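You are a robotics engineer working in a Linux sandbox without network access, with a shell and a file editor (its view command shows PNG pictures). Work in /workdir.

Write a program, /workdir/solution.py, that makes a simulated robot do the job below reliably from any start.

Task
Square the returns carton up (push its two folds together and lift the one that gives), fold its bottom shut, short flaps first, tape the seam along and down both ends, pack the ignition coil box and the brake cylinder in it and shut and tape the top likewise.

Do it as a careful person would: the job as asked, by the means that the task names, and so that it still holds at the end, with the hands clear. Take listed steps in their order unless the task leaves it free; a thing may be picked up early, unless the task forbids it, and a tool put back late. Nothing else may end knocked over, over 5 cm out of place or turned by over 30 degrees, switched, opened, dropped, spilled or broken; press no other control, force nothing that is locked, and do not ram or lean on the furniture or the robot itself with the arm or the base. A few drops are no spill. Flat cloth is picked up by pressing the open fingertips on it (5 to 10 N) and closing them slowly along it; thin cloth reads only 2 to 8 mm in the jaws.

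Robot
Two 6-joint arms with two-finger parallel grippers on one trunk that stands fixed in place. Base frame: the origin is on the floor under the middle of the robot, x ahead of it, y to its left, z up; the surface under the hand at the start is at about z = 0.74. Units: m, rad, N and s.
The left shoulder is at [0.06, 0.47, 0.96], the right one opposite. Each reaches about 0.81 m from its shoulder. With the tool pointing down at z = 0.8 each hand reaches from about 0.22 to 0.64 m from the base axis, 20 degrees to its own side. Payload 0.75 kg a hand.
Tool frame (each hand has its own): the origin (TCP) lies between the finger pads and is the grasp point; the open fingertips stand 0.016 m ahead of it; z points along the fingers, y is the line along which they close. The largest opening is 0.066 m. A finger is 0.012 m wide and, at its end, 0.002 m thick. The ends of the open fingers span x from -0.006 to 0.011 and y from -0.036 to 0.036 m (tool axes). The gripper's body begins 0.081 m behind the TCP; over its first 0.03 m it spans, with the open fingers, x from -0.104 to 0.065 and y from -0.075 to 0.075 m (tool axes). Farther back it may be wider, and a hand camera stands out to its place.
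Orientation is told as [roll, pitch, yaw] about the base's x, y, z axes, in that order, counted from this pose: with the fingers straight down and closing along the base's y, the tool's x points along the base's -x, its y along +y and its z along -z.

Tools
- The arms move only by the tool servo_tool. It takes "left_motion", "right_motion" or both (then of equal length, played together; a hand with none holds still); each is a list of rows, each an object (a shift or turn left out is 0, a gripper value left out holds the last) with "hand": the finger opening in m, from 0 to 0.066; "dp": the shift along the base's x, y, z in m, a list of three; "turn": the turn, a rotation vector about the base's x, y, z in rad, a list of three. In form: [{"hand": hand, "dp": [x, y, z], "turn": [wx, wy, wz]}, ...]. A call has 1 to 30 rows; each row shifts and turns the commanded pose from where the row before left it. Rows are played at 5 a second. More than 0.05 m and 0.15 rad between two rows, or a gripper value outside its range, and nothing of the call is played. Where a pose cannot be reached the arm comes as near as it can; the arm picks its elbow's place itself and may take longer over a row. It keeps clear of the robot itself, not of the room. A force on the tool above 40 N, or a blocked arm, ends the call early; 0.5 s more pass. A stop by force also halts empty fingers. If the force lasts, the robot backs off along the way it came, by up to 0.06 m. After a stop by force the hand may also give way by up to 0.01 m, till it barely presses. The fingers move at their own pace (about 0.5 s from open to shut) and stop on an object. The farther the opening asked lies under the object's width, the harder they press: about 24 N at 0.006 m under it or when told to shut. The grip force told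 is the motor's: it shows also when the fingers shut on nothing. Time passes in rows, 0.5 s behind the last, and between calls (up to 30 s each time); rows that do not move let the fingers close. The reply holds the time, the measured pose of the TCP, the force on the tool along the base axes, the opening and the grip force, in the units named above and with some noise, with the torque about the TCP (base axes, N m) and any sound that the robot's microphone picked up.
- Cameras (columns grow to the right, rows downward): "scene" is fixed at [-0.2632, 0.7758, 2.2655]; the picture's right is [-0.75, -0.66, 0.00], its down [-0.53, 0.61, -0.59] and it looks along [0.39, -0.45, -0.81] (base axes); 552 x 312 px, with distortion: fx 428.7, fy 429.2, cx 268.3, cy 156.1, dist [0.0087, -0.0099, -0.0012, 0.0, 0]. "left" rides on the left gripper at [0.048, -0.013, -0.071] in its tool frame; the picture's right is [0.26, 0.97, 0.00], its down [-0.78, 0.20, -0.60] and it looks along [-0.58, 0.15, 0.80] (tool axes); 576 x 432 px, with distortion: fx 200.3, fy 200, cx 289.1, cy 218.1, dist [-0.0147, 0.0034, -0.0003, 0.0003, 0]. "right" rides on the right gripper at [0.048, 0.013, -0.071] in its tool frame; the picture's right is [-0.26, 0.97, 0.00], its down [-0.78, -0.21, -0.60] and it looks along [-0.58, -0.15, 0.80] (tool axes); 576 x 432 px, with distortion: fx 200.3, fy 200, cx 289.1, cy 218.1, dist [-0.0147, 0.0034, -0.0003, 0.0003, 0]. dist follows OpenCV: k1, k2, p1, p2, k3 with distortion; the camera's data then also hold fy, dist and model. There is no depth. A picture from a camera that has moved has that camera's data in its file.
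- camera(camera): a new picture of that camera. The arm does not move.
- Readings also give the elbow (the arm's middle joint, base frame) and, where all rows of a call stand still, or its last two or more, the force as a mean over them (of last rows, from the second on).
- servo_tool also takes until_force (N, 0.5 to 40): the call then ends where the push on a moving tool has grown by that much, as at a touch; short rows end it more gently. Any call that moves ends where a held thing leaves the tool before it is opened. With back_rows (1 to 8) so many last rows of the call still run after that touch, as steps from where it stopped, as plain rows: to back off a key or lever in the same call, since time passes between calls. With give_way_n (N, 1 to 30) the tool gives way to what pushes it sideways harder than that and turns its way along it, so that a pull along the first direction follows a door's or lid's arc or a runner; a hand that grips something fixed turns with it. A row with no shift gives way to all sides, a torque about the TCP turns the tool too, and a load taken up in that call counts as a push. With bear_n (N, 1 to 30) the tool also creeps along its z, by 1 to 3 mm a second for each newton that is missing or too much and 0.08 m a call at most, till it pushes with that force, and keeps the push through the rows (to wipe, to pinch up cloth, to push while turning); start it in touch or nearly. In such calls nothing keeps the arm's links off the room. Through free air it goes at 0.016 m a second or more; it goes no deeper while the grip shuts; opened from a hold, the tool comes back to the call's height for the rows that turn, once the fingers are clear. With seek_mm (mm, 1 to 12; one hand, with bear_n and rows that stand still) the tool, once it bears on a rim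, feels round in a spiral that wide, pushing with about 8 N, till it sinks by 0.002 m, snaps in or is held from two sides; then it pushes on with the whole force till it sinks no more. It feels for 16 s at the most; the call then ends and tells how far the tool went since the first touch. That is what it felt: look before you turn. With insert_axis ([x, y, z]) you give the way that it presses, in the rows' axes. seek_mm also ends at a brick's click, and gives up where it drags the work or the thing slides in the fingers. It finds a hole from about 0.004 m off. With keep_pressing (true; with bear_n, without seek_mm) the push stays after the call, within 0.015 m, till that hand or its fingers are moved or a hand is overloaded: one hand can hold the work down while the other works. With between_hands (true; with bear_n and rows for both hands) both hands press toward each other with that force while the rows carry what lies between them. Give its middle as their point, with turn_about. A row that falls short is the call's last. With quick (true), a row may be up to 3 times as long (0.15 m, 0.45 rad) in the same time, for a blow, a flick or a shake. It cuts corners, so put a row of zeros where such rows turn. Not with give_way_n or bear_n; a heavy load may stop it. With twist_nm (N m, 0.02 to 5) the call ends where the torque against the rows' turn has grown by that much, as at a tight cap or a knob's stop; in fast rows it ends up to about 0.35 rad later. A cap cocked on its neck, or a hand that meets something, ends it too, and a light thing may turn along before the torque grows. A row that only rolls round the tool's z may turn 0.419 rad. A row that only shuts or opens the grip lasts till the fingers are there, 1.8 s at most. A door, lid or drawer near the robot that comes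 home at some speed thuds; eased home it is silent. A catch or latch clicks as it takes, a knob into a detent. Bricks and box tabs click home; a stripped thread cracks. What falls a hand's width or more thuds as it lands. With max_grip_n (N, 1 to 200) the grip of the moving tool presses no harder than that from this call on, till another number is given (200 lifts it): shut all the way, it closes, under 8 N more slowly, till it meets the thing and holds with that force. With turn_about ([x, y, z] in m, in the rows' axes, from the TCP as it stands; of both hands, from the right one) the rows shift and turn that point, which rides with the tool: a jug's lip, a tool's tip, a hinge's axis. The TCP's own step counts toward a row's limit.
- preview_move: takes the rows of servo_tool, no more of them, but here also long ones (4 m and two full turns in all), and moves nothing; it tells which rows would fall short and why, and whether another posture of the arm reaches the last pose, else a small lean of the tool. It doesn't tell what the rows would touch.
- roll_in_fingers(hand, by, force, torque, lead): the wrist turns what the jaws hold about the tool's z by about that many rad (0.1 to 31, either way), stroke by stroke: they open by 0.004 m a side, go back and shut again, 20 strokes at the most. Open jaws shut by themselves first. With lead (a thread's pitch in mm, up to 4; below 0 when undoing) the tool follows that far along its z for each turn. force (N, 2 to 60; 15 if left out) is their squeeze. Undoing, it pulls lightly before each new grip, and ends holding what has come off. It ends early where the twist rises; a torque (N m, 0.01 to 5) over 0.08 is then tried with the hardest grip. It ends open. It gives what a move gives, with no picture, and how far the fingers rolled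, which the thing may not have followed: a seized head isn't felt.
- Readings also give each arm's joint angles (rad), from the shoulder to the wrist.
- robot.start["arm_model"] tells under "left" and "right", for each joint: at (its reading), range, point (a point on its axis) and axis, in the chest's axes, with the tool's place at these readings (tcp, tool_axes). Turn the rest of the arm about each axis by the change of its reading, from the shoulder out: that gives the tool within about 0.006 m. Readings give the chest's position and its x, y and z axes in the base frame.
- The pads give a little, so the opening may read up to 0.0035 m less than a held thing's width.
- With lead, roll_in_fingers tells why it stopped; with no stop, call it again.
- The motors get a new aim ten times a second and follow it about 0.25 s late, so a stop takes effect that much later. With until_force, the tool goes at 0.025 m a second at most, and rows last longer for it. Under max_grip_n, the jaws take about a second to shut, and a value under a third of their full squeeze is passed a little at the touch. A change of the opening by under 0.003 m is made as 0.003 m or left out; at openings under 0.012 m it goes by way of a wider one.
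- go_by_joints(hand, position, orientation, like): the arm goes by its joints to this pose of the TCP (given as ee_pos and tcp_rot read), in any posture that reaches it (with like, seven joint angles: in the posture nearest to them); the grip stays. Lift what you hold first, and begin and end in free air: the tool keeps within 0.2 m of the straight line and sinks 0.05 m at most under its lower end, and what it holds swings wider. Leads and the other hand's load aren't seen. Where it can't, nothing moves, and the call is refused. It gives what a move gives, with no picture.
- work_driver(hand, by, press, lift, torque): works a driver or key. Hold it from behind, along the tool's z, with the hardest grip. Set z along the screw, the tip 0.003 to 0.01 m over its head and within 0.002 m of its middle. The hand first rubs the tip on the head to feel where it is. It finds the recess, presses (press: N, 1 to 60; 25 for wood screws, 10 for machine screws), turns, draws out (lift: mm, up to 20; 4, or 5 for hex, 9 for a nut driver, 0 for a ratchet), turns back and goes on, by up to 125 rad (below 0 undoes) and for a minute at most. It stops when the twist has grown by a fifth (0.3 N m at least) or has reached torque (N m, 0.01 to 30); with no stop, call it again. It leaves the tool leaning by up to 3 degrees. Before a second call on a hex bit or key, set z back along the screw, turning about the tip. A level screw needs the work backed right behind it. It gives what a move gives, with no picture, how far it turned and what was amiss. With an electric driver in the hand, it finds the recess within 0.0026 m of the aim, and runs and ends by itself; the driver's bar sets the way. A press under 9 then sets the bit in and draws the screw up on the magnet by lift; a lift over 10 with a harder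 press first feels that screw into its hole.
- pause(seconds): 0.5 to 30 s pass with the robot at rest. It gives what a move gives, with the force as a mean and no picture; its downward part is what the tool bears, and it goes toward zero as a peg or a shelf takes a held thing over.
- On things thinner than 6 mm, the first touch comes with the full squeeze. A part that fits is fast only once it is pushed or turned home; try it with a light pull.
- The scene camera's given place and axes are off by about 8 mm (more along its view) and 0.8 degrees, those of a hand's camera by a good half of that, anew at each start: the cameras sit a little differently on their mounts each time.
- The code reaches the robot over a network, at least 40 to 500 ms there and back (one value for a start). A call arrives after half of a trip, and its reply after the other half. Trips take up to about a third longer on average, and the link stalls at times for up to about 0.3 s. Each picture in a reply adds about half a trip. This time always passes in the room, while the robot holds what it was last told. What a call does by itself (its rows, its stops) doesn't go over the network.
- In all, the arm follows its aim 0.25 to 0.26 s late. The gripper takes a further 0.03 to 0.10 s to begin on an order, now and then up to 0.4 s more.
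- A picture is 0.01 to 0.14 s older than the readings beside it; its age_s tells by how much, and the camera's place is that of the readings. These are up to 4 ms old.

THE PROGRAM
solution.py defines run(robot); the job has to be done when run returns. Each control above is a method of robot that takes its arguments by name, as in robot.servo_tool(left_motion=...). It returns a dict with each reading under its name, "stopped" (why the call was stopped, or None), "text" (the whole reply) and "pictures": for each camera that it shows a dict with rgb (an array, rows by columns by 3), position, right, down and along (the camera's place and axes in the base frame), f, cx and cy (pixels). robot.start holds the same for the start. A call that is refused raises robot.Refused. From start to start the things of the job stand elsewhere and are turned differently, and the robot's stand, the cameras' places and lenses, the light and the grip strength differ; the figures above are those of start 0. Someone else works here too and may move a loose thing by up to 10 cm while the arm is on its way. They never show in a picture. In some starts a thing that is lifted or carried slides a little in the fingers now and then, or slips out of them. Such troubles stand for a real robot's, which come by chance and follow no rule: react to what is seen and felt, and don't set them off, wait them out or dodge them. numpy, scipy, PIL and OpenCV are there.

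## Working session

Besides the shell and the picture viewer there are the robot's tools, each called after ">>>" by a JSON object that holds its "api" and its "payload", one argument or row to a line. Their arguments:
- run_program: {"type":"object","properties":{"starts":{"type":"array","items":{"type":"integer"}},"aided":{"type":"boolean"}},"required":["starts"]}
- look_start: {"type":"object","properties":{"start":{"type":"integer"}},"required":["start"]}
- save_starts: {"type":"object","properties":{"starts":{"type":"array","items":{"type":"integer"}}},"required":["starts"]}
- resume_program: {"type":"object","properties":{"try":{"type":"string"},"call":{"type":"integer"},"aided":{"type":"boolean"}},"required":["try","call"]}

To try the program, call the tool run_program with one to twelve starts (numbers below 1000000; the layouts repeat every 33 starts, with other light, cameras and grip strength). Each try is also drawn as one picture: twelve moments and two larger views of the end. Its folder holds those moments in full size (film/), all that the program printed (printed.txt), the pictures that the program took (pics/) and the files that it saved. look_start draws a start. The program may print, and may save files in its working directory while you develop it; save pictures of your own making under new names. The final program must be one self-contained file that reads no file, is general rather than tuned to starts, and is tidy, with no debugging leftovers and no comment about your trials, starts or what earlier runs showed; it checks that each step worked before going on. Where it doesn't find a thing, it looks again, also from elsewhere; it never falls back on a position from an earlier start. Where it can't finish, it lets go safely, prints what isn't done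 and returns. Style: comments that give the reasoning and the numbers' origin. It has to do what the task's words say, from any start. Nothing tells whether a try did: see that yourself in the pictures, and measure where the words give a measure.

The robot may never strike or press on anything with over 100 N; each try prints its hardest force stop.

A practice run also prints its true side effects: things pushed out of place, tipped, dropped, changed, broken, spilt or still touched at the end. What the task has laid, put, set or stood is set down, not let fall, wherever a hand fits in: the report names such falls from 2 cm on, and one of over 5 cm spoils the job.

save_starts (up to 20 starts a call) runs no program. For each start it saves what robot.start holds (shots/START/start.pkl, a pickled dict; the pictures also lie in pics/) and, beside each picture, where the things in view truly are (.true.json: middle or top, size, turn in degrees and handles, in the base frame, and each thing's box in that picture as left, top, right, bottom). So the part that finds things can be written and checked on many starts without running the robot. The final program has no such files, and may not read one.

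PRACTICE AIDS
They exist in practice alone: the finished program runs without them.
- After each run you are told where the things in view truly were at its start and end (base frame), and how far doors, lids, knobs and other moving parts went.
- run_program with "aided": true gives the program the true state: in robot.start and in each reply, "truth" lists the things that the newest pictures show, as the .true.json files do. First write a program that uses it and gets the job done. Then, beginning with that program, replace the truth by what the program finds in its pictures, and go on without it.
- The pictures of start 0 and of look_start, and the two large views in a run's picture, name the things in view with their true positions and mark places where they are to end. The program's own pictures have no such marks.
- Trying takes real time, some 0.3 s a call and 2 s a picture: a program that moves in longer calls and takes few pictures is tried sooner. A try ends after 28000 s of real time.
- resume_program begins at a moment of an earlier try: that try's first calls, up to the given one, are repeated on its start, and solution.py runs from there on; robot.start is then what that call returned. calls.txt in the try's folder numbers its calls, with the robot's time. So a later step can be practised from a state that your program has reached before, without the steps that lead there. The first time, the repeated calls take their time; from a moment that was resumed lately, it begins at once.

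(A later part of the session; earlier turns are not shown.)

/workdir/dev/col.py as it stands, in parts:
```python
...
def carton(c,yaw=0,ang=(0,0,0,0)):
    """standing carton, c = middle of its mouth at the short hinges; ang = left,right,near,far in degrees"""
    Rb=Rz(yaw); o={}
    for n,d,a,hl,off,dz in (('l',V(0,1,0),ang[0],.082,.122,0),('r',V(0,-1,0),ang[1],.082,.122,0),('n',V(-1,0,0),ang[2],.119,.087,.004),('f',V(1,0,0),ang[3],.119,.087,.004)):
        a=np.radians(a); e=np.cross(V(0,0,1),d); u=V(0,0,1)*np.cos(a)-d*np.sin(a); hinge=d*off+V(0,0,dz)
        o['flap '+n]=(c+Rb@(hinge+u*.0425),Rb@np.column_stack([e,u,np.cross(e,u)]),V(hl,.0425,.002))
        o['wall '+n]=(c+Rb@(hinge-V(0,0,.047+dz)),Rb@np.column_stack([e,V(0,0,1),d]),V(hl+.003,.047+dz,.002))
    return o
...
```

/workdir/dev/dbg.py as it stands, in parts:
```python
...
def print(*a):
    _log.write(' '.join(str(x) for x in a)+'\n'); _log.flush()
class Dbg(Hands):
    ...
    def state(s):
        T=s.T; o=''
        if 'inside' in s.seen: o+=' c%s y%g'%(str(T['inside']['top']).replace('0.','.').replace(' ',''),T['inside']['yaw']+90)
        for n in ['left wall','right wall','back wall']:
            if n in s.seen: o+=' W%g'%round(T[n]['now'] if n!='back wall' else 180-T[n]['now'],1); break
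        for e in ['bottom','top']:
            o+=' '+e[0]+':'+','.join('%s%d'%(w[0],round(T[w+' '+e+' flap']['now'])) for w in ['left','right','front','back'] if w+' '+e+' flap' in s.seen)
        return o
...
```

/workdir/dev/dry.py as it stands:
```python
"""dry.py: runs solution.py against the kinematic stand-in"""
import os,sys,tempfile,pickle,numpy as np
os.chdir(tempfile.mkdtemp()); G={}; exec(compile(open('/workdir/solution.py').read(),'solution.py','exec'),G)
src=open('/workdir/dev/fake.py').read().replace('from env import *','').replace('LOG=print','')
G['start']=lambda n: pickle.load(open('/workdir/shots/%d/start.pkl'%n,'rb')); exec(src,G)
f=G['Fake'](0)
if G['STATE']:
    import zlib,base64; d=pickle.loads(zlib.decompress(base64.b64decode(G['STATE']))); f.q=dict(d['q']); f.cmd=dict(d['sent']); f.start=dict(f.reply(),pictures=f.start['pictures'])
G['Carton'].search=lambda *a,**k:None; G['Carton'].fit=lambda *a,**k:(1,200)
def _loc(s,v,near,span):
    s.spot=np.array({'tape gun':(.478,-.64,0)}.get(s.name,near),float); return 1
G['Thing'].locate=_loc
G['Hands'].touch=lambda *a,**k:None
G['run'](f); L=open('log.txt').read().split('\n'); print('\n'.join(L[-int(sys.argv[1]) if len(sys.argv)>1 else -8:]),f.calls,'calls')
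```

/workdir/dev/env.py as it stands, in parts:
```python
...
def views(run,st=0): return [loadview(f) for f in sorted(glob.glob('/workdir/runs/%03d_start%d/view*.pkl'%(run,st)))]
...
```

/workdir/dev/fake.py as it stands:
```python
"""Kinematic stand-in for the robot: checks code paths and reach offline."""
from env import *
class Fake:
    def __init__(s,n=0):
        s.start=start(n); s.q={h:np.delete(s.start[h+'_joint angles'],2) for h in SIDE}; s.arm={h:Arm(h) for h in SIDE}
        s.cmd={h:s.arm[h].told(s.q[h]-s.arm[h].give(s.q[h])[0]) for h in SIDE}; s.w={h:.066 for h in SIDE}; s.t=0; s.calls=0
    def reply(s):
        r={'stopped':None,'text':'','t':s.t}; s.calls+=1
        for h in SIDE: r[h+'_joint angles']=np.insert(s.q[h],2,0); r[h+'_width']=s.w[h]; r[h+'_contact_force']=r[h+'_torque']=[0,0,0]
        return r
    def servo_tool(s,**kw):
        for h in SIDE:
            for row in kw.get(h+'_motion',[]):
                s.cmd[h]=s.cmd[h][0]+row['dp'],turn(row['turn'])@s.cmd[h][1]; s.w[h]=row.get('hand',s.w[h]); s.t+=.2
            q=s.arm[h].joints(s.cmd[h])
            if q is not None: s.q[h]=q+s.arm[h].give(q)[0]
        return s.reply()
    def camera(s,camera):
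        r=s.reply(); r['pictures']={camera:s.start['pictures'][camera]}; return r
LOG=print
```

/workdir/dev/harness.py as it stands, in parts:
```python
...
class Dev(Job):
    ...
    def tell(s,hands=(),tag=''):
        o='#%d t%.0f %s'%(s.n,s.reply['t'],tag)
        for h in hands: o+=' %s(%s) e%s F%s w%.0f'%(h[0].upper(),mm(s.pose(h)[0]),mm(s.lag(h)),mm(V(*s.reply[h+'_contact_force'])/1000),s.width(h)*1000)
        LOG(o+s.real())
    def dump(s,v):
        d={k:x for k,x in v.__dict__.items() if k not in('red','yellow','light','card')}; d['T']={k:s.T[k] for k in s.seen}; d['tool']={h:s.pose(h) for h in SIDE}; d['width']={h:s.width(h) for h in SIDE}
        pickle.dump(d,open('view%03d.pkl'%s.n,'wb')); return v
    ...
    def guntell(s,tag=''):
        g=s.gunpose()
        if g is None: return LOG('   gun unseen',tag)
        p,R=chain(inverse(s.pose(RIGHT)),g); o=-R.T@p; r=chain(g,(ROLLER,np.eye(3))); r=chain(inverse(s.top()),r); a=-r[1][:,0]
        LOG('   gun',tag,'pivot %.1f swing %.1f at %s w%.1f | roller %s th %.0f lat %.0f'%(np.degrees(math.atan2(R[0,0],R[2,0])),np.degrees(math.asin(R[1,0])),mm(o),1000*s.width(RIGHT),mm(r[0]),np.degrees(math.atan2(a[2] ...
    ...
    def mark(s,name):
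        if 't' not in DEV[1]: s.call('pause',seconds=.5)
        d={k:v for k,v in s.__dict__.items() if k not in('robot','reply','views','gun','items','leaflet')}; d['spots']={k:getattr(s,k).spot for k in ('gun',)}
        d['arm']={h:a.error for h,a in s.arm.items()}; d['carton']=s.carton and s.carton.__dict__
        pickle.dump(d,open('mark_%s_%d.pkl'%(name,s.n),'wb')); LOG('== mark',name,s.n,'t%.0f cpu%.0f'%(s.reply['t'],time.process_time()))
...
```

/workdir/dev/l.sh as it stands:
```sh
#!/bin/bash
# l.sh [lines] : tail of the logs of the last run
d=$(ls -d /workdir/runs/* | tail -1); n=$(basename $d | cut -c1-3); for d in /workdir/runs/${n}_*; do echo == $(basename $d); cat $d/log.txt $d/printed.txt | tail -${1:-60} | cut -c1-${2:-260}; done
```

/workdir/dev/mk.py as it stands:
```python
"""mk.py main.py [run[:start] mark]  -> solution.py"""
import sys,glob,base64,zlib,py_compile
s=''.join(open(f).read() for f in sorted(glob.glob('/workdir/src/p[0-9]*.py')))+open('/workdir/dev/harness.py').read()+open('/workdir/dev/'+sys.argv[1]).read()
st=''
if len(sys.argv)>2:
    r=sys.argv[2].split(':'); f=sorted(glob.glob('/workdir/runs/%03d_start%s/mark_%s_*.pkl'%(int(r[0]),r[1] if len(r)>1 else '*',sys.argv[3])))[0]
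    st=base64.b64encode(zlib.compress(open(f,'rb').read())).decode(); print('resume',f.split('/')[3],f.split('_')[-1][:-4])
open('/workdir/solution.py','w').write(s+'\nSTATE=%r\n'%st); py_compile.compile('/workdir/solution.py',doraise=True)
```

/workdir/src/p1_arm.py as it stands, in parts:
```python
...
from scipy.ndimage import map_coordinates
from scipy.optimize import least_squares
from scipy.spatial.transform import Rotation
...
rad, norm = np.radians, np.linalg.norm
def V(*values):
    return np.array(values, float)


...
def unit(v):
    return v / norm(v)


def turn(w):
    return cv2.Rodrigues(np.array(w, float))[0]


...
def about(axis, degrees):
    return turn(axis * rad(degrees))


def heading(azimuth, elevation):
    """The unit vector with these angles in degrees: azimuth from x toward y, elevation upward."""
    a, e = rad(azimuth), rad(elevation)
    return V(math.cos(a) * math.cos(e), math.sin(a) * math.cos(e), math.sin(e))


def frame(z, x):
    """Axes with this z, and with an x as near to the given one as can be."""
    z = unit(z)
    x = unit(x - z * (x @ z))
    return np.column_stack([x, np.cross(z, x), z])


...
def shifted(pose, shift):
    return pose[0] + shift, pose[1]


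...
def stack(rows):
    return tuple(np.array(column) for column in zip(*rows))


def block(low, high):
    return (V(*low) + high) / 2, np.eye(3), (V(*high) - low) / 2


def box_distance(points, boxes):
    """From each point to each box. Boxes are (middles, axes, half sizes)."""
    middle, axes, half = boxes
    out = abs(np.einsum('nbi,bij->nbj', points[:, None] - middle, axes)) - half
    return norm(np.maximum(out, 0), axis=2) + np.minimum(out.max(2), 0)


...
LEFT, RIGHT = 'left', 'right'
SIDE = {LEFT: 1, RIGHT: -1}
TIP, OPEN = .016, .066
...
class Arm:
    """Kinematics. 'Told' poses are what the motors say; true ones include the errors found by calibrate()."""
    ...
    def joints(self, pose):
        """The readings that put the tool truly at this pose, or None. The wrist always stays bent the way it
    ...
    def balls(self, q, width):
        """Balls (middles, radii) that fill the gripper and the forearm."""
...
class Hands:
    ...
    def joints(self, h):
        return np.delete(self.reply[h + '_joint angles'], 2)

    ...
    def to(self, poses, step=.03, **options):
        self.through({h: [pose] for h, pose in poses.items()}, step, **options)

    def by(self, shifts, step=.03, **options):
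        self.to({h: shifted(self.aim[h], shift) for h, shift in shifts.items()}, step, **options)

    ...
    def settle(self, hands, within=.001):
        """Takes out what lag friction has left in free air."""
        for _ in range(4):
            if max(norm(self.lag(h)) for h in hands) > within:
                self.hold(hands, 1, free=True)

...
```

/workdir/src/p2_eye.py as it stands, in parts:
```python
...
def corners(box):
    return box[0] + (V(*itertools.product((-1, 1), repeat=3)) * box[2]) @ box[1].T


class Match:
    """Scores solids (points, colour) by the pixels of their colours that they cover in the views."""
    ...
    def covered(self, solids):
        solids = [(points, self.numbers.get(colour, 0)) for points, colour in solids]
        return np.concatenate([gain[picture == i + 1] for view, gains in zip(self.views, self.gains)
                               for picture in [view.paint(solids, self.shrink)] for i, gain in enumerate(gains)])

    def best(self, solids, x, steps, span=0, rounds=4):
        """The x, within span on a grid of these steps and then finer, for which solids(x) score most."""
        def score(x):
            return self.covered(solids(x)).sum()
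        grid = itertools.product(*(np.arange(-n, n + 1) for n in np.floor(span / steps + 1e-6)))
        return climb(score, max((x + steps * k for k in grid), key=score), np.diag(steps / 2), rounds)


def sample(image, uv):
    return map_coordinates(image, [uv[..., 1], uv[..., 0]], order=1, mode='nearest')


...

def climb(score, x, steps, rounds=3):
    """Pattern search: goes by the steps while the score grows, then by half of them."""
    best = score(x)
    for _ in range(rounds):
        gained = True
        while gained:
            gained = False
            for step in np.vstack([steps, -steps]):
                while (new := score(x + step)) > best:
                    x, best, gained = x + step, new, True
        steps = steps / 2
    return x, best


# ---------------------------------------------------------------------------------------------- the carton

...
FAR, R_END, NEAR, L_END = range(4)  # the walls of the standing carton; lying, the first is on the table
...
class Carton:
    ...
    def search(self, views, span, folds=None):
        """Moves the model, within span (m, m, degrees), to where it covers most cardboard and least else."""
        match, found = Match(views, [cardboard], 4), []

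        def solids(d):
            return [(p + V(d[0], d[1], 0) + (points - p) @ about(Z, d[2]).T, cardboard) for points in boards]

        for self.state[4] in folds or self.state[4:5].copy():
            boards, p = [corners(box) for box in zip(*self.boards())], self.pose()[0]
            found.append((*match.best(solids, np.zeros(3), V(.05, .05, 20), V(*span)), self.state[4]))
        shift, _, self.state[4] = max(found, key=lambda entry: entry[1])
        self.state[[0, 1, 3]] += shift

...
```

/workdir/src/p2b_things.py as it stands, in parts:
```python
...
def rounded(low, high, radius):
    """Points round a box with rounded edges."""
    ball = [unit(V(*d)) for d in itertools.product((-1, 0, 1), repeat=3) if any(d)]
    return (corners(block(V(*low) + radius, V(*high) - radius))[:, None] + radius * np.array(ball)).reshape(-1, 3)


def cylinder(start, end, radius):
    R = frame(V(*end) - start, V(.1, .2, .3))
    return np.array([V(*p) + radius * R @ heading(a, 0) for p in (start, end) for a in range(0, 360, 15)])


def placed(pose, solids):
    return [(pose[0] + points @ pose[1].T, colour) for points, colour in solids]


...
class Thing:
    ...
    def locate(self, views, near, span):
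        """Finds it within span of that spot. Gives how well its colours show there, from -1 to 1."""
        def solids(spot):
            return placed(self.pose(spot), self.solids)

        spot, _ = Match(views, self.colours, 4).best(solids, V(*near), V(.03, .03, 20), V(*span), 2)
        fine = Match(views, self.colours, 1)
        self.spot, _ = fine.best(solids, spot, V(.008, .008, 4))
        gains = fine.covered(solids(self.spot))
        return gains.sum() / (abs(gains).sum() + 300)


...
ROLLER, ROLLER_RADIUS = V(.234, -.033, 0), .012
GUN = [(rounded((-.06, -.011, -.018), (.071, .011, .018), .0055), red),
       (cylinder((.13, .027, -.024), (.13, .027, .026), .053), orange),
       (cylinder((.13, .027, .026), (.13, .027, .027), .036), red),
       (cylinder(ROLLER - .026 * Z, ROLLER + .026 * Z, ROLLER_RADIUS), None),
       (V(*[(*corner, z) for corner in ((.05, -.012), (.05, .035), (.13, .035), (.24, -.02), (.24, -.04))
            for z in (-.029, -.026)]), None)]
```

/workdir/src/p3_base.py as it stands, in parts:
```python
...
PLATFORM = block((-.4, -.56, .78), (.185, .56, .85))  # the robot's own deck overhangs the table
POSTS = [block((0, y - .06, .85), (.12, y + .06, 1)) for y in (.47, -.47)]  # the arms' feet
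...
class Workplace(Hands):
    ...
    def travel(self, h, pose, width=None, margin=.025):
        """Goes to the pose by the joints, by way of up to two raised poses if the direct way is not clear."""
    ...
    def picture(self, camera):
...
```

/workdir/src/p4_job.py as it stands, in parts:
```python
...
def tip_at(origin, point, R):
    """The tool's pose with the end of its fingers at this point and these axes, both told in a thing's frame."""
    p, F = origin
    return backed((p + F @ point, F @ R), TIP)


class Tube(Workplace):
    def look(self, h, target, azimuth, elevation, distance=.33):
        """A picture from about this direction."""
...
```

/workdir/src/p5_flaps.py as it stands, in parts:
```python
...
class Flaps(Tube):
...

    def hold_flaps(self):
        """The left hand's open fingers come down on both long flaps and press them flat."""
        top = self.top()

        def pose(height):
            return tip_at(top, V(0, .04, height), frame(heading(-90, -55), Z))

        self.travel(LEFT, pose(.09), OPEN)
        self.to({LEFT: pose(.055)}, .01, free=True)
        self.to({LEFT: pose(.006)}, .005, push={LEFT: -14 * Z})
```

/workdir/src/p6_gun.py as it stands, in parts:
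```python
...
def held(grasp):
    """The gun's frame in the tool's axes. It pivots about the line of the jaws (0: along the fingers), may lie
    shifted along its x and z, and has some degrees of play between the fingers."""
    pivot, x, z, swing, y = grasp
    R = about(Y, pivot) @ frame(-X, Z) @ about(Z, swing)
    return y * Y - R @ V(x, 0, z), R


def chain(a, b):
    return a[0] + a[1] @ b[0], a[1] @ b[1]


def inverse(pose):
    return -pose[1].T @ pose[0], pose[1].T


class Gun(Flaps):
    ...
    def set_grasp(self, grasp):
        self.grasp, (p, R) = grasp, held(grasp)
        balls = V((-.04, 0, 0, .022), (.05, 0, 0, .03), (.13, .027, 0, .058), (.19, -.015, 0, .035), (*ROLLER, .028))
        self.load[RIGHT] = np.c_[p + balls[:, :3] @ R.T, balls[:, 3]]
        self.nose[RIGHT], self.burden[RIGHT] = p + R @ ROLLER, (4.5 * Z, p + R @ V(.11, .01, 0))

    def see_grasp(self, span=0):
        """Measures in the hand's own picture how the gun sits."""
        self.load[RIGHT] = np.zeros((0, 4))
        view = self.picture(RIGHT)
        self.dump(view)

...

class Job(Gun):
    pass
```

View /workdir/view/a.png

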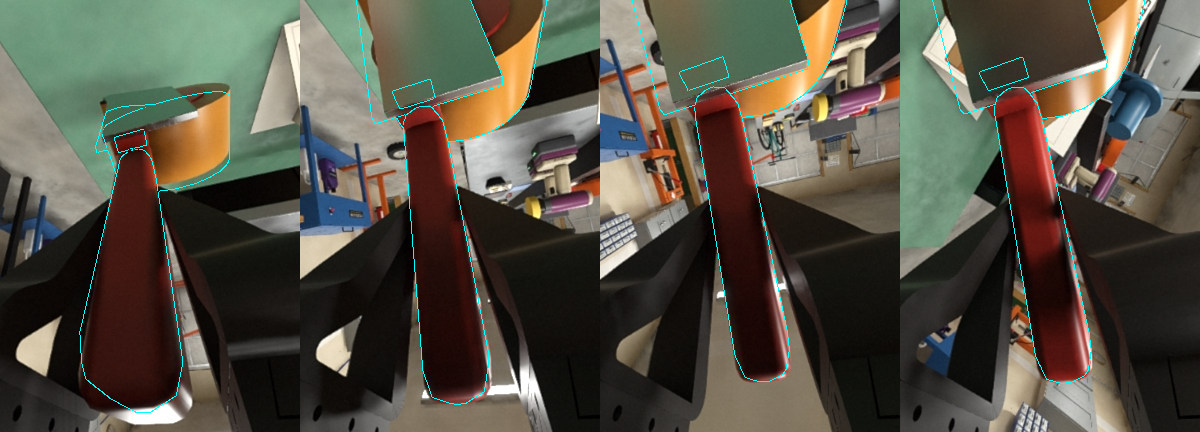

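```bash
cd /workdir; python3 - <<'E'
s=open('src/p2_eye.py').read()
a=s.index("def climb("); b=s.index("# ---------------------------------------------------------------------------------------------- the carton")
s=s[:a]+s[b:]
a=s.index("    def best(self"); b=s.index("def sample(")
s=s[:a]+'''    def best(self, solids, x, steps, span=0):
        """The x for which solids(x) score most, and that score: first on a grid within span, then by simplex."""
        def loss(k):
            return -self.covered(solids(x + steps * k)).sum()

        k = V(*min(itertools.product(*(np.arange(-n, n + 1) for n in np.floor(span / steps + 1e-6))), key=loss))
        for size in (.5, -.25):
            simplex = k + size * np.eye(len(x) + 1, len(x))
            k = minimize(loss, k, method='Nelder-Mead', options=dict(initial_simplex=simplex, xatol=.03, fatol=1e9)).x
        return x + steps * k, -loss(k)


'''+s[b:]
open('src/p2_eye.py','w').write(s)
s=open('src/p1_arm.py').read().replace("import least_squares","import minimize"); open('src/p1_arm.py','w').write(s)
s=open('src/p2b_things.py').read()
s=s.replace("V(*span), 2)","V(*span))")
a=s.index("GUN = [")
s=s[:a]+'''GUN = [(rounded((-.06, -.011, -.018), (.06, .011, .018), .007), red),
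       (cylinder((.131, .027, -.024), (.131, .027, .026), .053), orange),
       (cylinder((.131, .027, .026), (.131, .027, .027), .036), red),
       (cylinder(ROLLER - .026 * Z, ROLLER + .026 * Z, ROLLER_RADIUS), None),
       (corners(block((.054, -.014, -.029), (.1, .04, -.026))), None),
       (V(*[(*corner, z) for corner in ((.1, -.014), (.1, .04), (.14, .04), (.24, -.02), (.24, -.04))
            for z in (-.029, -.026)]), None)]
'''
open('src/p2b_things.py','w').write(s)
E
grep -n least_squares src/*.py; cd dev; cat > a.py <<'E'
from env import *
vs=views(78)
def true(v):
    tool=v.tool[RIGHT]; G=v.T['red tape gun']; c=V(*G['centre']); h=V(*G['handles'][0]); e=unit(c-h); n=unit(np.cross(e,tool[1][:,1])); gx=turn(-n*.1808)@e
    return h,np.column_stack([gx,np.cross(n,gx),n])
for v in vs:
    tool=v.tool[RIGHT]; v.hidden=[]
    def solids(g): return placed(chain(tool,held(g)),GUN)
    g,_=Match([v],[red,orange],4).best(solids,V(20,0,-.004,0,0),V(10,.01,.01,4,.004),V(40,0,0,0,0))
    m=Match([v],[red,orange],1); g,sc=m.best(solids,g,V(4,.004,.004,2,.002))
    tr=chain(true(v),(ROLLER,np.eye(3)))[0]
    print(np.round(g*V(1,1000,1000,1,1000),1),round(m.covered(solids(g)).mean(),2),'roller err',np.round(1000*true(v)[1].T@(chain(chain(tool,held(g)),(ROLLER,np.eye(3)))[0]-tr)))
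# reach
A={h:Arm(h) for h in SIDE}
strip=[(.175,-.04,97),(.11,-.04,97),(.11,-.01,92),(.16,.04,85),(.11,0,80),(0,0,60),(-.11,-.01,38),(-.16,.03,35),(-.11,-.04,35),(-.11,-.05,35),(-.17,-.05,62),(-.07,.06,72)]
def gun_at(top,y,z,th,grasp):
    R=frame(X,V(0,math.cos(rad(th)),-math.sin(rad(th)))); return chain(chain(top,(V(0,y,z)-R@ROLLER,R)),inverse(held(grasp)))
for zt in (.927,.844):
  for xc in (.32,.36,.42):
    for piv in (30,38,45,52):
      o=''
      for yaw in (0,10,20):
        ok=[yc for yc in np.arange(-.06,-.32,-.01) if all(A[RIGHT].joints(gun_at((V(xc,yc,zt),about(Z,yaw)),*p,V(piv,0,-.007,0,0))) is not None for p in strip)]
        o+='  yaw%d: %s'%(yaw,'%.2f..%.2f'%(ok[0],ok[-1]) if ok else '-')
      print(zt,xc,piv,o)
E
python3 a.py
```

```text
[ 3.  -1.5 -5.2  1.3 -1.4] 0.8 roller err [3. 6. 8.]
[13.6  0.3 -4.5  0.6 -0. ] 0.73 roller err [-0.  4. 11.]
[41.2  6.2 -8.9  2.1 -0.8] 0.73 roller err [ -8.  11. -40.]
[41.   3.9 -9.6  1.2 -0.4] 0.78 roller err [ -3.   9. -24.]
[ 44.1   2.5 -11.    0.4   0. ] 0.79 roller err [-0.  7.  2.]
[ 46.3   3.1 -10.2   0.2  -0.2] 0.78 roller err [-3.  4. -8.]
[52.4  5.1 -8.7  0.8  0.6] 0.75 roller err [ -5.   8. -34.]
[ 47.3   3.4 -10.7  -0.1  -0.8] 0.8 roller err [ -3.   4. -13.]
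0.927 0.32 30   yaw0: -0.25..-0.31  yaw10: -0.22..-0.31  yaw20: -0.18..-0.31
0.927 0.32 38   yaw0: -0.23..-0.31  yaw10: -0.20..-0.31  yaw20: -0.16..-0.31
0.927 0.32 45   yaw0: -0.22..-0.31  yaw10: -0.18..-0.31  yaw20: -0.14..-0.31
0.927 0.32 52   yaw0: -0.20..-0.31  yaw10: -0.16..-0.31  yaw20: -0.12..-0.31
0.927 0.36 30   yaw0: -0.26..-0.31  yaw10: -0.23..-0.31  yaw20: -0.19..-0.31
0.927 0.36 38   yaw0: -0.24..-0.31  yaw10: -0.20..-0.31  yaw20: -0.16..-0.31
0.927 0.36 45   yaw0: -0.23..-0.31  yaw10: -0.19..-0.31  yaw20: -0.14..-0.31
0.927 0.36 52   yaw0: -0.21..-0.31  yaw10: -0.17..-0.31  yaw20: -0.12..-0.31
0.927 0.42 30   yaw0: -0.29..-0.31  yaw10: -0.25..-0.31  yaw20: -0.20..-0.31
0.927 0.42 38   yaw0: -0.27..-0.31  yaw10: -0.22..-0.31  yaw20: -0.18..-0.31
0.927 0.42 45   yaw0: -0.25..-0.31  yaw10: -0.20..-0.31  yaw20: -0.15..-0.31
0.927 0.42 52   yaw0: -0.23..-0.31  yaw10: -0.18..-0.31  yaw20: -0.13..-0.31
0.844 0.32 30   yaw0: -0.20..-0.31  yaw10: -0.17..-0.31  yaw20: -0.13..-0.31
0.844 0.32 38   yaw0: -0.19..-0.31  yaw10: -0.15..-0.31  yaw20: -0.12..-0.31
0.844 0.32 45   yaw0: -0.18..-0.31  yaw10: -0.14..-0.31  yaw20: -0.10..-0.31
0.844 0.32 52   yaw0: -0.16..-0.31  yaw10: -0.13..-0.31  yaw20: -0.08..-0.31
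0.844 0.36 30   yaw0: -0.22..-0.31  yaw10: -0.18..-0.31  yaw20: -0.14..-0.31
0.844 0.36 38   yaw0: -0.20..-0.31  yaw10: -0.16..-0.31  yaw20: -0.12..-0.31
0.844 0.36 45   yaw0: -0.19..-0.31  yaw10: -0.15..-0.31  yaw20: -0.10..-0.31
0.844 0.36 52   yaw0: -0.17..-0.31  yaw10: -0.13..-0.31  yaw20: -0.09..-0.31
0.844 0.42 30   yaw0: -0.24..-0.31  yaw10: -0.20..-0.31  yaw20: -0.16..-0.31
0.844 0.42 38   yaw0: -0.22..-0.31  yaw10: -0.18..-0.31  yaw20: -0.13..-0.31
0.844 0.42 45   yaw0: -0.21..-0.31  yaw10: -0.16..-0.31  yaw20: -0.11..-0.31
0.844 0.42 52   yaw0: -0.19..-0.31  yaw10: -0.14..-0.31  yaw20: -0.10..-0.31
```

```bash
cd /workdir/dev; cat > a.py <<'E'
from env import *
A={h:Arm(h) for h in SIDE}
strip=[(.165,-.04,95),(.12,-.04,95),(.12,-.01,92),(.15,.04,85),(.11,0.01,80),(.06,.01,70),(0,0.01,60),(-.06,.01,48),(-.11,.0,38),(-.16,.03,35),(-.12,-.04,35),(-.17,-.05,62)]
def gun_at(top,y,z,th):
    R=frame(X,V(0,math.cos(rad(th)),-math.sin(rad(th)))); return chain(top,(V(0,y,z)-R@ROLLER,R))
pts=np.vstack([p for p,_ in GUN[1:]]+[GUN[0][0][::9]]+[V(*[(x,y,-.029) for x in np.arange(.1,.24,.02) for y in (-.03,-.01)])])
for zt,xc,yc,yaw in ((.927,.32,-.2,15),(.844,.32,-.17,15),(.927,.40,-.21,15),(.844,.40,-.18,15)):
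    top=(V(xc,yc,zt),about(Z,yaw)); B=[]
    for p in strip:
        g=gun_at(top,*p); q=A[RIGHT].joints(chain(g,inverse(held(V(44,0,-.007,0,0)))))
        m,r=A[RIGHT].balls(q,.022); B+=[np.c_[m,r],np.c_[g[0]+pts@g[1].T,0*pts[:,0]]]
    B=np.vstack(B); out=[]
    for ya,az,el,cam in itertools.product((-.01,.02,.05,.08),(15,25,35,45,60),(35,42,50,58),(1,-1)):
        R=frame(-heading(90+az,el),Z*cam); qs=[A[LEFT].joints(tip_at(top,V(-.064,ya,hh),R)) for hh in (0,.05)]
        if any(q is None for q in qs): continue
        m,r=A[LEFT].balls(qs[0],0); g1=(norm(m[:,None]-B[:,:3],axis=2)-B[:,3]-r[:,None]).min()
        g2=(box_distance(m,stack([PLATFORM,*POSTS])).min(1)-r).min()
        k=r>.02; g3=(box_distance(m[k],stack([(top[0]-Z*.05,top[1],V(.089,.124,.052))])).min(1)-r[k]).min()
        out.append((round(min(g1,g2+.005,g3+.012),3),ya,az,el,cam,round(g1,3),round(g2,3),round(g3,3),np.round(qs[0][[2,3,4,5]],1).tolist()))
    print(zt,xc,yc)
    for ya in (-.01,.02,.05,.08):
        for o in sorted([o for o in out if o[1]==ya],reverse=True)[:2]: print('  ',*o)
E
python3 a.py
```

```text
0.927 0.32 -0.2
   0.002 -0.01 25 35 1 0.002 0.061 0.01 [0.8, -0.8, 0.7, -2.2]
   0.002 -0.01 25 35 -1 0.002 0.076 0.012 [0.8, -0.8, 0.7, 1.0]
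   0.025 0.02 45 35 1 0.034 0.061 0.013 [0.7, -0.9, 1.0, -1.9]
   0.025 0.02 45 35 -1 0.034 0.076 0.013 [0.7, -0.9, 1.0, 1.3]
   0.025 0.05 45 35 1 0.033 0.061 0.013 [1.0, -1.0, 1.0, -1.7]
   0.025 0.05 45 35 -1 0.033 0.076 0.013 [1.0, -1.0, 1.0, 1.4]
   0.033 0.08 60 42 1 0.034 0.08 0.021 [0.8, -0.8, 1.3, -1.7]
   0.033 0.08 60 42 -1 0.034 0.087 0.021 [0.8, -0.8, 1.3, 1.4]
0.844 0.32 -0.17
   0.005 -0.01 45 42 -1 0.005 0.007 0.019 [0.7, -0.8, 1.0, 1.3]
   0.002 -0.01 45 42 1 0.005 -0.003 0.019 [0.7, -0.8, 1.0, -1.9]
   0.012 0.02 60 42 -1 0.024 0.007 0.021 [0.5, -0.8, 1.2, 1.4]
   0.002 0.02 60 42 1 0.024 -0.003 0.021 [0.5, -0.8, 1.2, -1.7]
   0.012 0.05 60 42 -1 0.017 0.007 0.021 [0.9, -0.9, 1.1, 1.6]
   0.002 0.05 60 42 1 0.017 -0.003 0.021 [0.9, -0.9, 1.1, -1.5]
   0.012 0.08 60 42 -1 0.021 0.007 0.021 [1.1, -0.9, 1.1, 1.7]
   0.009 0.08 45 42 -1 0.009 0.007 0.019 [1.4, -1.0, 0.8, 1.7]
0.927 0.4 -0.21
   -0.011 -0.01 15 35 1 -0.011 0.089 -0.006 [0.6, -0.3, 0.6, -2.8]
   -0.011 -0.01 15 35 -1 -0.011 0.11 0.004 [0.6, -0.3, 0.6, 0.3]
   0.02 0.02 35 35 1 0.02 0.065 0.012 [0.7, -0.8, 0.8, -2.1]
   0.02 0.02 35 35 -1 0.02 0.089 0.012 [0.7, -0.8, 0.8, 1.0]
   0.025 0.05 45 35 1 0.033 0.061 0.013 [0.8, -0.9, 0.9, -1.9]
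   0.025 0.05 45 35 -1 0.033 0.082 0.013 [0.8, -0.9, 0.9, 1.2]
   0.031 0.08 45 42 1 0.031 0.08 0.019 [1.0, -0.8, 0.9, -2.0]
   0.031 0.08 45 42 -1 0.031 0.094 0.019 [1.0, -0.8, 0.9, 1.2]
0.844 0.4 -0.18
   0.02 -0.01 35 35 -1 0.02 0.04 0.012 [0.8, -0.9, 0.6, 1.2]
   0.015 -0.01 35 42 1 0.015 0.015 0.019 [0.6, -0.6, 0.8, -2.2]
   0.025 0.02 45 35 -1 0.034 0.023 0.013 [0.9, -1.0, 0.8, 1.4]
   0.021 0.02 45 42 -1 0.021 0.032 0.019 [0.7, -0.8, 0.9, 1.2]
   0.025 0.05 60 42 -1 0.033 0.02 0.021 [0.7, -0.8, 1.1, 1.4]
   0.021 0.05 45 35 -1 0.033 0.016 0.013 [1.1, -1.1, 0.7, 1.6]
   0.022 0.08 45 42 -1 0.022 0.02 0.019 [1.3, -1.0, 0.7, 1.5]
   0.022 0.08 35 35 -1 0.022 0.018 0.013 [1.4, -1.4, 0.5, 1.8]
```

```bash
cd /workdir; python3 - <<'E'
s=open('src/p5_flaps.py').read()
a=s.index("    def hold_flaps")
s=s[:a]+'''    def hold_flaps(self):
        """The left hand's open fingers come down on both long flaps and press them flat."""
        top = self.top()

        def pose(height):
            return tip_at(top, V(0, .045, height), frame(heading(-90, -48), Z))

        self.travel(LEFT, pose(.09), OPEN)
        self.to({LEFT: pose(.055)}, .01, free=True)
        self.to({LEFT: pose(.006)}, .005, push={LEFT: -14 * Z})
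        self.carton.state[[9 + FAR, 9 + NEAR]] = 90

    def anchor(self):
        """The left hand presses on the near flap, out of the gun's way, so that the carton does not slide."""
        pose = tip_at(self.top(), V(-.064, .05, .005), frame(-heading(140, 42), -Z))
        self.travel(LEFT, shifted(pose, Z * .04), 0)
        self.to({LEFT: shifted(pose, Z * .006)}, .008, free=True)
        self.to({LEFT: pose}, .001, push={LEFT: -20 * Z})
'''
open('src/p5_flaps.py','w').write(s)
s=open('src/p6_gun.py').read()
s=s.replace('''

class Job''','''
    def gun_at(self, y, z, slope, swing=0):
        """The tool's pose with the roller's middle here over the seam, and the handle rising at this slope."""
        R = frame(X, heading(90, -slope))
        grasp = self.grasp + V(0, 0, 0, swing, 0)
        return chain(chain(self.top(), (V(0, y, z) - R @ ROLLER, R)), inverse(held(grasp)))

    def roll(self, y, z, slope, push=(0, 0), swing=0, step=.005):
        self.heard = ''
        self.to({RIGHT: self.gun_at(y, z, slope, swing)}, step, push={RIGHT: self.top()[1] @ V(0, *push)})
        self.tell([RIGHT], 'roll %g %g %g %s %g' % (y, z, slope, push, swing)); self.guntell()


class Job''')
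open('src/p6_gun.py','w').write(s)
E
cd dev; cat > m4.py <<'E'
def main(s):
    s.set_grasp(V(43.6,0,-.007,0,0))
    s.to({RIGHT:s.gun_at(-.075,.10,72)},.02,free=True); s.settle([RIGHT]); s.see_grasp(); s.guntell()
    tg=chain(chain(s.pose(RIGHT),held(s.grasp)),(V(.131,.027,0),np.eye(3)))[0]
    s.set_grasp(s.grasp)
    for az in (80,140): s.dump(s.look(LEFT,tg,az,20,.25))
    s.hold_flaps(); s.tell([LEFT]); s.picture('scene')
    s.roll(-.075,.03,72,step=.015); s.roll(-.075,.014,72,(0,-9)); s.roll(-.12,.014,72,(0,-9)); s.roll(-.139,.01,72); s.roll(-.139,-.014,72); s.roll(-.16,.0,72); s.roll(-.17,.08,72,step=.015)
    s.by({LEFT:V(0,.03,.07)},.01,free=True); s.picture('scene'); s.tell(); s.mark('tacked')
    s.anchor(); s.tell([LEFT]); s.picture('scene')
    s.roll(.10,.06,80,step=.02); s.roll(.16,.04,88,step=.015); s.roll(.16,-.04,95,step=.015); s.picture('scene'); s.mark('wall')
    for f,sw in ((3,0),(6,0),(6,3),(6,6),(9,6),(9,9)): s.roll(.136,-.04,95,(-f,0),sw)
E
python3 mk.py m4.py 78:0 gun; python3 dry.py 60 | grep -v unseen | cut -c1-150 | tail -8
```

```text
resume 078_start0 226
== mark wall 255 t43 cpu2
#256 t44 roll 0.136 -0.04 95 (-3, 0) 0 R(296,-4,1122) e5,-8,5 F0,0,0 w66 b: t:
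#257 t44 roll 0.136 -0.04 95 (-6, 0) 0 R(300,-8,1120) e8,-12,4 F0,0,0 w66 b: t:
#258 t45 roll 0.136 -0.04 95 (-6, 0) 3 R(299,-2,1110) e7,-6,-6 F0,0,0 w66 b: t:
#259 t45 roll 0.136 -0.04 95 (-6, 0) 6 R(299,-2,1110) e7,-6,-6 F0,0,0 w66 b: t:
#260 t45 roll 0.136 -0.04 95 (-9, 0) 6 R(302,-5,1109) e10,-9,-7 F0,0,0 w66 b: t:
#261 t46 roll 0.136 -0.04 95 (-9, 0) 9 R(302,-5,1109) e10,-9,-7 F0,0,0 w66 b: t:
 36 calls
```

>>> {"api": "resume_program", "payload": {
  "try": "078_start0",
  "call": 226,
  "aided": true
}}

```text
start 0: the program ran to its end; ended at 522 s after 39 calls; force stops 0; side effects: returns front bottom is still touched; returns gun is still touched; picture: runs/079_start0/film.png
truly, at the start (base frame, m): returns carton middle [0.352, -0.065, 0.742], turned -90.0 degrees; ignition coil box middle [0.461, 0.373, 0.767], turned -166.0 degrees; returns carton inside top [0.307, -0.065, 0.828], turned -90.0 degrees; brake cylinder middle [0.409, 0.245, 0.763], turned 80.0 degrees; returns carton left wall middle [0.352, -0.03, 0.749], turned to 2.0 degrees (shut 90.0, open 0.0); returns carton left bottom flap middle [0.262, -0.03, 0.749], turned to 0.0 degrees (shut 90.0, open 0.0); returns carton front bottom flap middle [0.258, -0.065, 0.742], turned to 0.0 degrees (shut 90.0, open 0.0); returns carton left top flap middle [0.442, -0.03, 0.749], turned to 0.0 degrees (shut 90.0, open 0.0); returns carton front top flap middle [0.446, -0.065, 0.742], turned to 0.0 degrees (shut 90.0, open 0.0); returns carton back wall middle [0.352, -0.235, 0.752], turned to 178.0 degrees (shut 90.0, open 0.0); returns carton back bottom flap middle [0.258, -0.235, 0.752], turned to 0.0 degrees (shut 90.0, open 0.0); returns carton back top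 flap middle [0.446, -0.235, 0.752], turned to 0.0 degrees (shut 90.0, open 0.0); carton leaflet middle [0.682, -0.15, 0.873], turned -90.0 degrees
truly, at the end (base frame, m): returns carton middle [0.24, -0.188, 0.876], turned -80.0 degrees; ignition coil box middle [0.461, 0.373, 0.767], turned -166.0 degrees; returns carton inside top [0.325, -0.173, 0.921], turned -80.0 degrees; brake cylinder middle [0.409, 0.245, 0.763], turned 80.0 degrees; returns carton front bottom flap middle [0.283, -0.181, 0.927], turned to 90.5 degrees (shut 90.0, open 0.0); returns carton left bottom flap middle [0.312, -0.096, 0.92], turned to 93.7 degrees (shut 90.0, open 0.0); red tape gun middle [0.296, 0.015, 1.017], turned -149.0 degrees; returns carton back bottom flap middle [0.369, -0.165, 0.927], turned to 90.4 degrees (shut 90.0, open 0.0); returns carton left wall middle [0.304, -0.053, 0.876], turned to 90.0 degrees (shut 90.0, open 0.0); returns carton back wall middle [0.411, -0.158, 0.876], turned to 90.1 degrees (shut 90.0, open 0.0); returns carton left top flap middle [0.304, -0.053, 0.787], turned to 0.0 degrees (shut 90.0, open 0.0); returns carton right top flap middle [0.347, -0.293, 0.787], turned to -0.0 degrees (shut 90.0, open 0.0); carton leaflet middle [0.682, -0.15, 0.873], turned -90.0 degrees
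truly, parts that move: returns carton left wall turns from 90 (shut) to 0 (open) degrees: 2 at the start, 2 to 90 on the way, 90 at the end; returns carton left bottom flap turns from 90 (shut) to 0 (open) degrees: 0 at the start, 0 to 94.3 on the way, 93.7 at the end; returns carton front bottom flap turns from 90 (shut) to 0 (open) degrees: 0 at the start, 0 to 90.5 on the way, 90.5 at the end; returns carton left top flap turns from 90 (shut) to 0 (open) degrees: 0 at the start, 0 to 0 on the way, 0 at the end; returns carton front top flap turns from 90 (shut) to 0 (open) degrees: 0 at the start, -0.7 to 0.5 on the way, 0.1 at the end; returns carton back wall turns from 90 (shut) to 0 (open) degrees: 178 at the start, 90 to 178 on the way, 90.1 at the end; returns carton back bottom flap turns from 90 (shut) to 0 (open) degrees: 0 at the start, 0 to 90.5 on the way, 90.4 at the end; returns carton back top flap turns from 90 (shut) to 0 (open) degrees: 0 at the start, 0 to 2.2 on the way, 2.2 at the end
```

```bash
cd /workdir/dev; ./l.sh 60 200
```

```text
== 079_start0
   gun  pivot 43.7 swing 0.3 at 1,1,-10 w21.8 | roller 2,-73,102 th 72 lat 0
#239 t481  L(322,-126,946) e0,1,2 F0,2,19 w65 l(309,-61,876) W90 b:l94,r93,f90,b90 t:l0,r0,f0,b2
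#241 t483 roll -0.075 0.03 72 (0, 0) 0 R(345,-297,1185) e2,0,-4 F6,4,2 w22 l(309,-61,876) W90 b:l94,r93,f90,b90 t:l0,f-1
   gun  pivot 43.7 swing -0.6 at 1,1,-9 w21.8 | roller 2,-80,27 th 73 lat 0
  NOTE #242 ['heard: rip']
#242 t484 roll -0.075 0.014 72 (0, -9) 0 R(343,-298,1173) e0,-2,0 F1,1,11 w22 l(309,-61,876) W90 b:l94,r94,f90,b90 t:l0,f-1
   gun  pivot 43.7 swing -0.6 at 1,1,-9 w21.8 | roller 2,-77,15 th 72 lat -0
  NOTE #243 ['heard: rip']
#243 t487 roll -0.12 0.014 72 (0, -9) 0 R(348,-340,1170) e-2,1,-3 F-1,2,2 w22 l(309,-61,876) W90 b:l94,r94,f90,b90 t:l0,f-1
   gun  pivot 42.4 swing 1.2 at 1,1,-9 w21.8 | roller 3,-106,15 th 69 lat -1
#244 t488 roll -0.139 0.01 72 (0, 0) 0 R(353,-361,1167) e0,-1,-2 F2,2,-2 w22 l(309,-61,876) W90 b:l94,r94,f90,b90 t:l0,f-1
   gun  pivot 42.6 swing -0.4 at 1,0,-9 w21.8 | roller 4,-143,9 th 73 lat -1
#245 t490 roll -0.139 -0.014 72 (0, 0) 0 R(355,-362,1143) e2,-2,-2 F5,1,1 w22 l(309,-61,876) W90 b:l94,r94,f90,b90 t:l0,f-1
   gun  pivot 42.7 swing -0.2 at 0,1,-8 w21.8 | roller 5,-144,-16 th 73 lat -1
#246 t492 roll -0.16 0 72 (0, 0) 0 R(357,-382,1155) e0,-2,-4 F-4,1,-9 w22 l(309,-61,876) W90 b:l94,r94,f90,b90 t:l0,f-1
   gun  pivot 42.9 swing 0.2 at 0,1,-8 w21.8 | roller 2,-162,-4 th 72 lat -0
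#247 t493 roll -0.17 0.08 72 (0, 0) 0 R(359,-392,1234) e0,-2,-4 F-3,1,-10 w22 l(309,-61,876) W90 b:l94,r94,f90,b90 t:l0,f-1
   gun  pivot 42.4 swing -0.1 at 1,1,-8 w21.8 | roller 4,-175,76 th 73 lat -1
  NOTE #248 ['heard: snap']
#249 t496  l(305,-53,876) W90 b:l94,r94,f90,b90 t:l0,f0
== mark tacked 250 t497 cpu1
#253 t506  L(252,-139,949) e3,-2,7 F0,-5,27 w0 l(305,-53,876) W90 b:l94,r94,f90,b90 t:l0,f0
#255 t510 roll 0.1 0.06 80 (0, 0) 0 R(306,-93,1218) e-2,-1,-4 F-2,-9,-11 w22 l(305,-53,876) W90 b:l94,r94,f90,b90 t:l0
   gun  pivot 43.3 swing -0.6 at 1,1,-11 w21.8 | roller 1,97,57 th 80 lat 0
#256 t512 roll 0.16 0.04 88 (0, 0) 0 R(289,0,1198) e-4,0,-3 F-3,-14,-13 w22 l(305,-53,876) W90 b:l94,r94,f90,b90 t:l0
   gun  pivot 42.7 swing -0.1 at 1,2,-11 w21.8 | roller 1,161,38 th 87 lat -0
#257 t514 roll 0.16 -0.04 95 (0, 0) 0 R(287,27,1115) e-1,-1,-2 F0,2,0 w22 l(305,-53,876) W90 b:l94,r94,f90,b90 t:l0
   gun  pivot 43.3 swing -0.2 at 2,1,-11 w21.8 | roller 2,161,-40 th 94 lat 0
== mark wall 259 t515 cpu1
#260 t517 roll 0.136 -0.04 95 (-3, 0) 0 R(290,5,1112) e-2,0,-4 F1,13,-2 w22 l(305,-53,876) W90 b:l94,r94,f90,b90 t:l0
   gun  pivot 43.2 swing 0.7 at 1,1,-12 w21.8 | roller 2,144,-45 th 93 lat 0
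#261 t518 roll 0.136 -0.04 95 (-6, 0) 0 R(291,3,1112) e-1,-1,-5 F2,14,-1 w22 l(305,-53,876) W90 b:l94,r94,f90,b90 t:l0
   gun  pivot 43.0 swing 1.5 at 1,1,-11 w21.8 | roller 2,145,-45 th 92 lat 0
#262 t519 roll 0.136 -0.04 95 (-6, 0) 3 R(290,3,1111) e-2,-2,-5 F-2,-11,-10 w22 l(305,-53,876) W90 b:l94,r94,f90,b90 t:l0
   gun  pivot 42.9 swing 4.5 at 1,2,-12 w22.4 | roller 1,145,-47 th 92 lat 0
  NOTE #263 ['heard: rip']
#263 t520 roll 0.136 -0.04 95 (-6, 0) 6 R(288,4,1112) e-4,0,-4 F-2,-10,-10 w23 l(305,-53,876) W90 b:l94,r94,f90,b90 t:l0
   gun  pivot 42.8 swing 5.8 at -1,2,-12 w23.1 | roller 1,145,-46 th 92 lat -0
#264 t521 roll 0.136 -0.04 95 (-9, 0) 6 R(288,3,1112) e-4,-1,-4 F-3,-6,-9 w23 l(304,-53,876) W90 b:l94,r94,f90,b90 t:l0
   gun  pivot 42.7 swing 6.5 at 1,2,-11 w23.1 | roller 0,146,-46 th 92 lat -0
#265 t522 roll 0.136 -0.04 95 (-9, 0) 9 R(289,2,1111) e-3,-2,-5 F-2,-10,-12 w25 l(304,-53,876) W90 b:l94,r94,f90,b90 t:l0
   gun  pivot 45.5 swing 9.5 at 0,3,-12 w24.8 | roller -10,146,-48 th 91 lat 2
```

```bash
cd /workdir/dev; cat > m4.py <<'E'
def main(s):
    s.carton.state[:4]=(.3265,-.173,.876,10)
    s.roll(.138,-.04,95,(-3,0),2); s.roll(.136,-.04,95,(-6,0),8); s.roll(.136,-.022,94,(-6,2),8); s.roll(.136,-.005,92,(-6,2),8)
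    s.roll(.136,-.002,88,(-3,2),2); s.roll(.133,.01,85,(-3,0),2); s.roll(.122,.015,80,(-3,-5),2); s.roll(.10,.014,76,(-3,-9),3)
    s.roll(.03,.014,70,(-3,-9),3); s.roll(-.04,.014,62,(-3,-9),4); s.roll(-.09,.014,48,(-3,-8),6); s.roll(-.118,.014,38,(-3,-6),7)
    s.roll(-.13,.012,36,(-3,-2),2); s.roll(-.137,.003,35,(0,-3),0); s.roll(-.136,-.012,35,(5,-3),-3); s.roll(-.136,-.03,35,(7,-3),-4); s.roll(-.136,-.05,35,(7,-3),-4)
    s.roll(-.136,-.05,50,(6,0),-4); s.roll(-.138,-.05,62,(6,0),-4); s.roll(-.19,-.04,62); s.roll(-.22,.08,70,step=.02)
    s.by({LEFT:V(-.01,.01,.06)},.01,free=True); s.tell(); s.mark('taped')
    s.dump(s.look(LEFT,s.top()[0],100,45,.3)); s.dump(s.look(LEFT,s.top()[0],150,70,.3)); s.picture('scene')
E
python3 mk.py m4.py 79:0 wall; python3 dry.py 60 | grep -v unseen | cut -c1-150 | tail -4
```

```text
resume 079_start0 259
#280 t35 roll -0.22 0.08 70 (0, 0) 0 R(367,-438,1243) e1,1,5 F0,0,0 w66 b: t:
#281 t37  b: t:
== mark taped 281 t37 cpu1
 28 calls
```

>>> {"api": "resume_program", "payload": {
  "try": "079_start0",
  "call": 259,
  "aided": true
}}

```text
start 0: the program ran to its end; ended at 575 s after 27 calls; force stops 0; side effects: returns gun is still touched; picture: runs/080_start0/film.png
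truly, at the start (base frame, m): returns carton middle [0.352, -0.065, 0.742], turned -90.0 degrees; ignition coil box middle [0.461, 0.373, 0.767], turned -166.0 degrees; returns carton inside top [0.307, -0.065, 0.828], turned -90.0 degrees; brake cylinder middle [0.409, 0.245, 0.763], turned 80.0 degrees; returns carton left wall middle [0.352, -0.03, 0.749], turned to 2.0 degrees (shut 90.0, open 0.0); returns carton left bottom flap middle [0.262, -0.03, 0.749], turned to 0.0 degrees (shut 90.0, open 0.0); returns carton front bottom flap middle [0.258, -0.065, 0.742], turned to 0.0 degrees (shut 90.0, open 0.0); returns carton left top flap middle [0.442, -0.03, 0.749], turned to 0.0 degrees (shut 90.0, open 0.0); returns carton front top flap middle [0.446, -0.065, 0.742], turned to 0.0 degrees (shut 90.0, open 0.0); returns carton back wall middle [0.352, -0.235, 0.752], turned to 178.0 degrees (shut 90.0, open 0.0); returns carton back bottom flap middle [0.258, -0.235, 0.752], turned to 0.0 degrees (shut 90.0, open 0.0); returns carton back top flap middle [0.446, -0.235, 0.752], turned to 0.0 degrees (shut 90.0, open 0.0); carton leaflet middle [0.682, -0.15, 0.873], turned -90.0 degrees
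truly, at the end (base frame, m): returns carton middle [0.24, -0.189, 0.876], turned -80.0 degrees; ignition coil box middle [0.461, 0.373, 0.767], turned -166.0 degrees; returns carton inside top [0.325, -0.173, 0.921], turned -80.0 degrees; brake cylinder middle [0.409, 0.245, 0.763], turned 80.0 degrees; red tape gun middle [0.368, -0.399, 1.145], turned 104.0 degrees; returns carton front bottom flap middle [0.282, -0.181, 0.927], turned to 90.5 degrees (shut 90.0, open 0.0); returns carton left bottom flap middle [0.311, -0.096, 0.92], turned to 93.7 degrees (shut 90.0, open 0.0); returns carton back bottom flap middle [0.368, -0.166, 0.927], turned to 90.4 degrees (shut 90.0, open 0.0); returns carton left wall middle [0.304, -0.053, 0.876], turned to 89.9 degrees (shut 90.0, open 0.0); returns carton right bottom flap middle [0.339, -0.251, 0.921], turned to 93.5 degrees (shut 90.0, open 0.0); returns carton back wall middle [0.411, -0.158, 0.876], turned to 90.1 degrees (shut 90.0, open 0.0); returns carton right wall middle [0.347, -0.293, 0.876], turned to 89.9 degrees (shut 90.0, open 0.0); returns carton front top flap middle [0.24, -0.188, 0.783], turned to 0.8 degrees (shut 90.0, open 0.0); returns carton left top flap middle [0.304, -0.053, 0.787], turned to 0.0 degrees (shut 90.0, open 0.0)
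truly, parts that move: returns carton left wall turns from 90 (shut) to 0 (open) degrees: 2 at the start, 2 to 90 on the way, 89.9 at the end; returns carton left bottom flap turns from 90 (shut) to 0 (open) degrees: 0 at the start, 0 to 94.3 on the way, 93.7 at the end; returns carton front bottom flap turns from 90 (shut) to 0 (open) degrees: 0 at the start, 0 to 90.5 on the way, 90.5 at the end; returns carton left top flap turns from 90 (shut) to 0 (open) degrees: 0 at the start, 0 to 0 on the way, 0 at the end; returns carton front top flap turns from 90 (shut) to 0 (open) degrees: 0 at the start, -0.7 to 0.8 on the way, 0.8 at the end; returns carton back wall turns from 90 (shut) to 0 (open) degrees: 178 at the start, 90.1 to 178 on the way, 90.1 at the end; returns carton back bottom flap turns from 90 (shut) to 0 (open) degrees: 0 at the start, 0 to 90.5 on the way, 90.4 at the end; returns carton back top flap turns from 90 (shut) to 0 (open) degrees: 0 at the start, 0 to 2.4 on the way, 0.2 at the end
```

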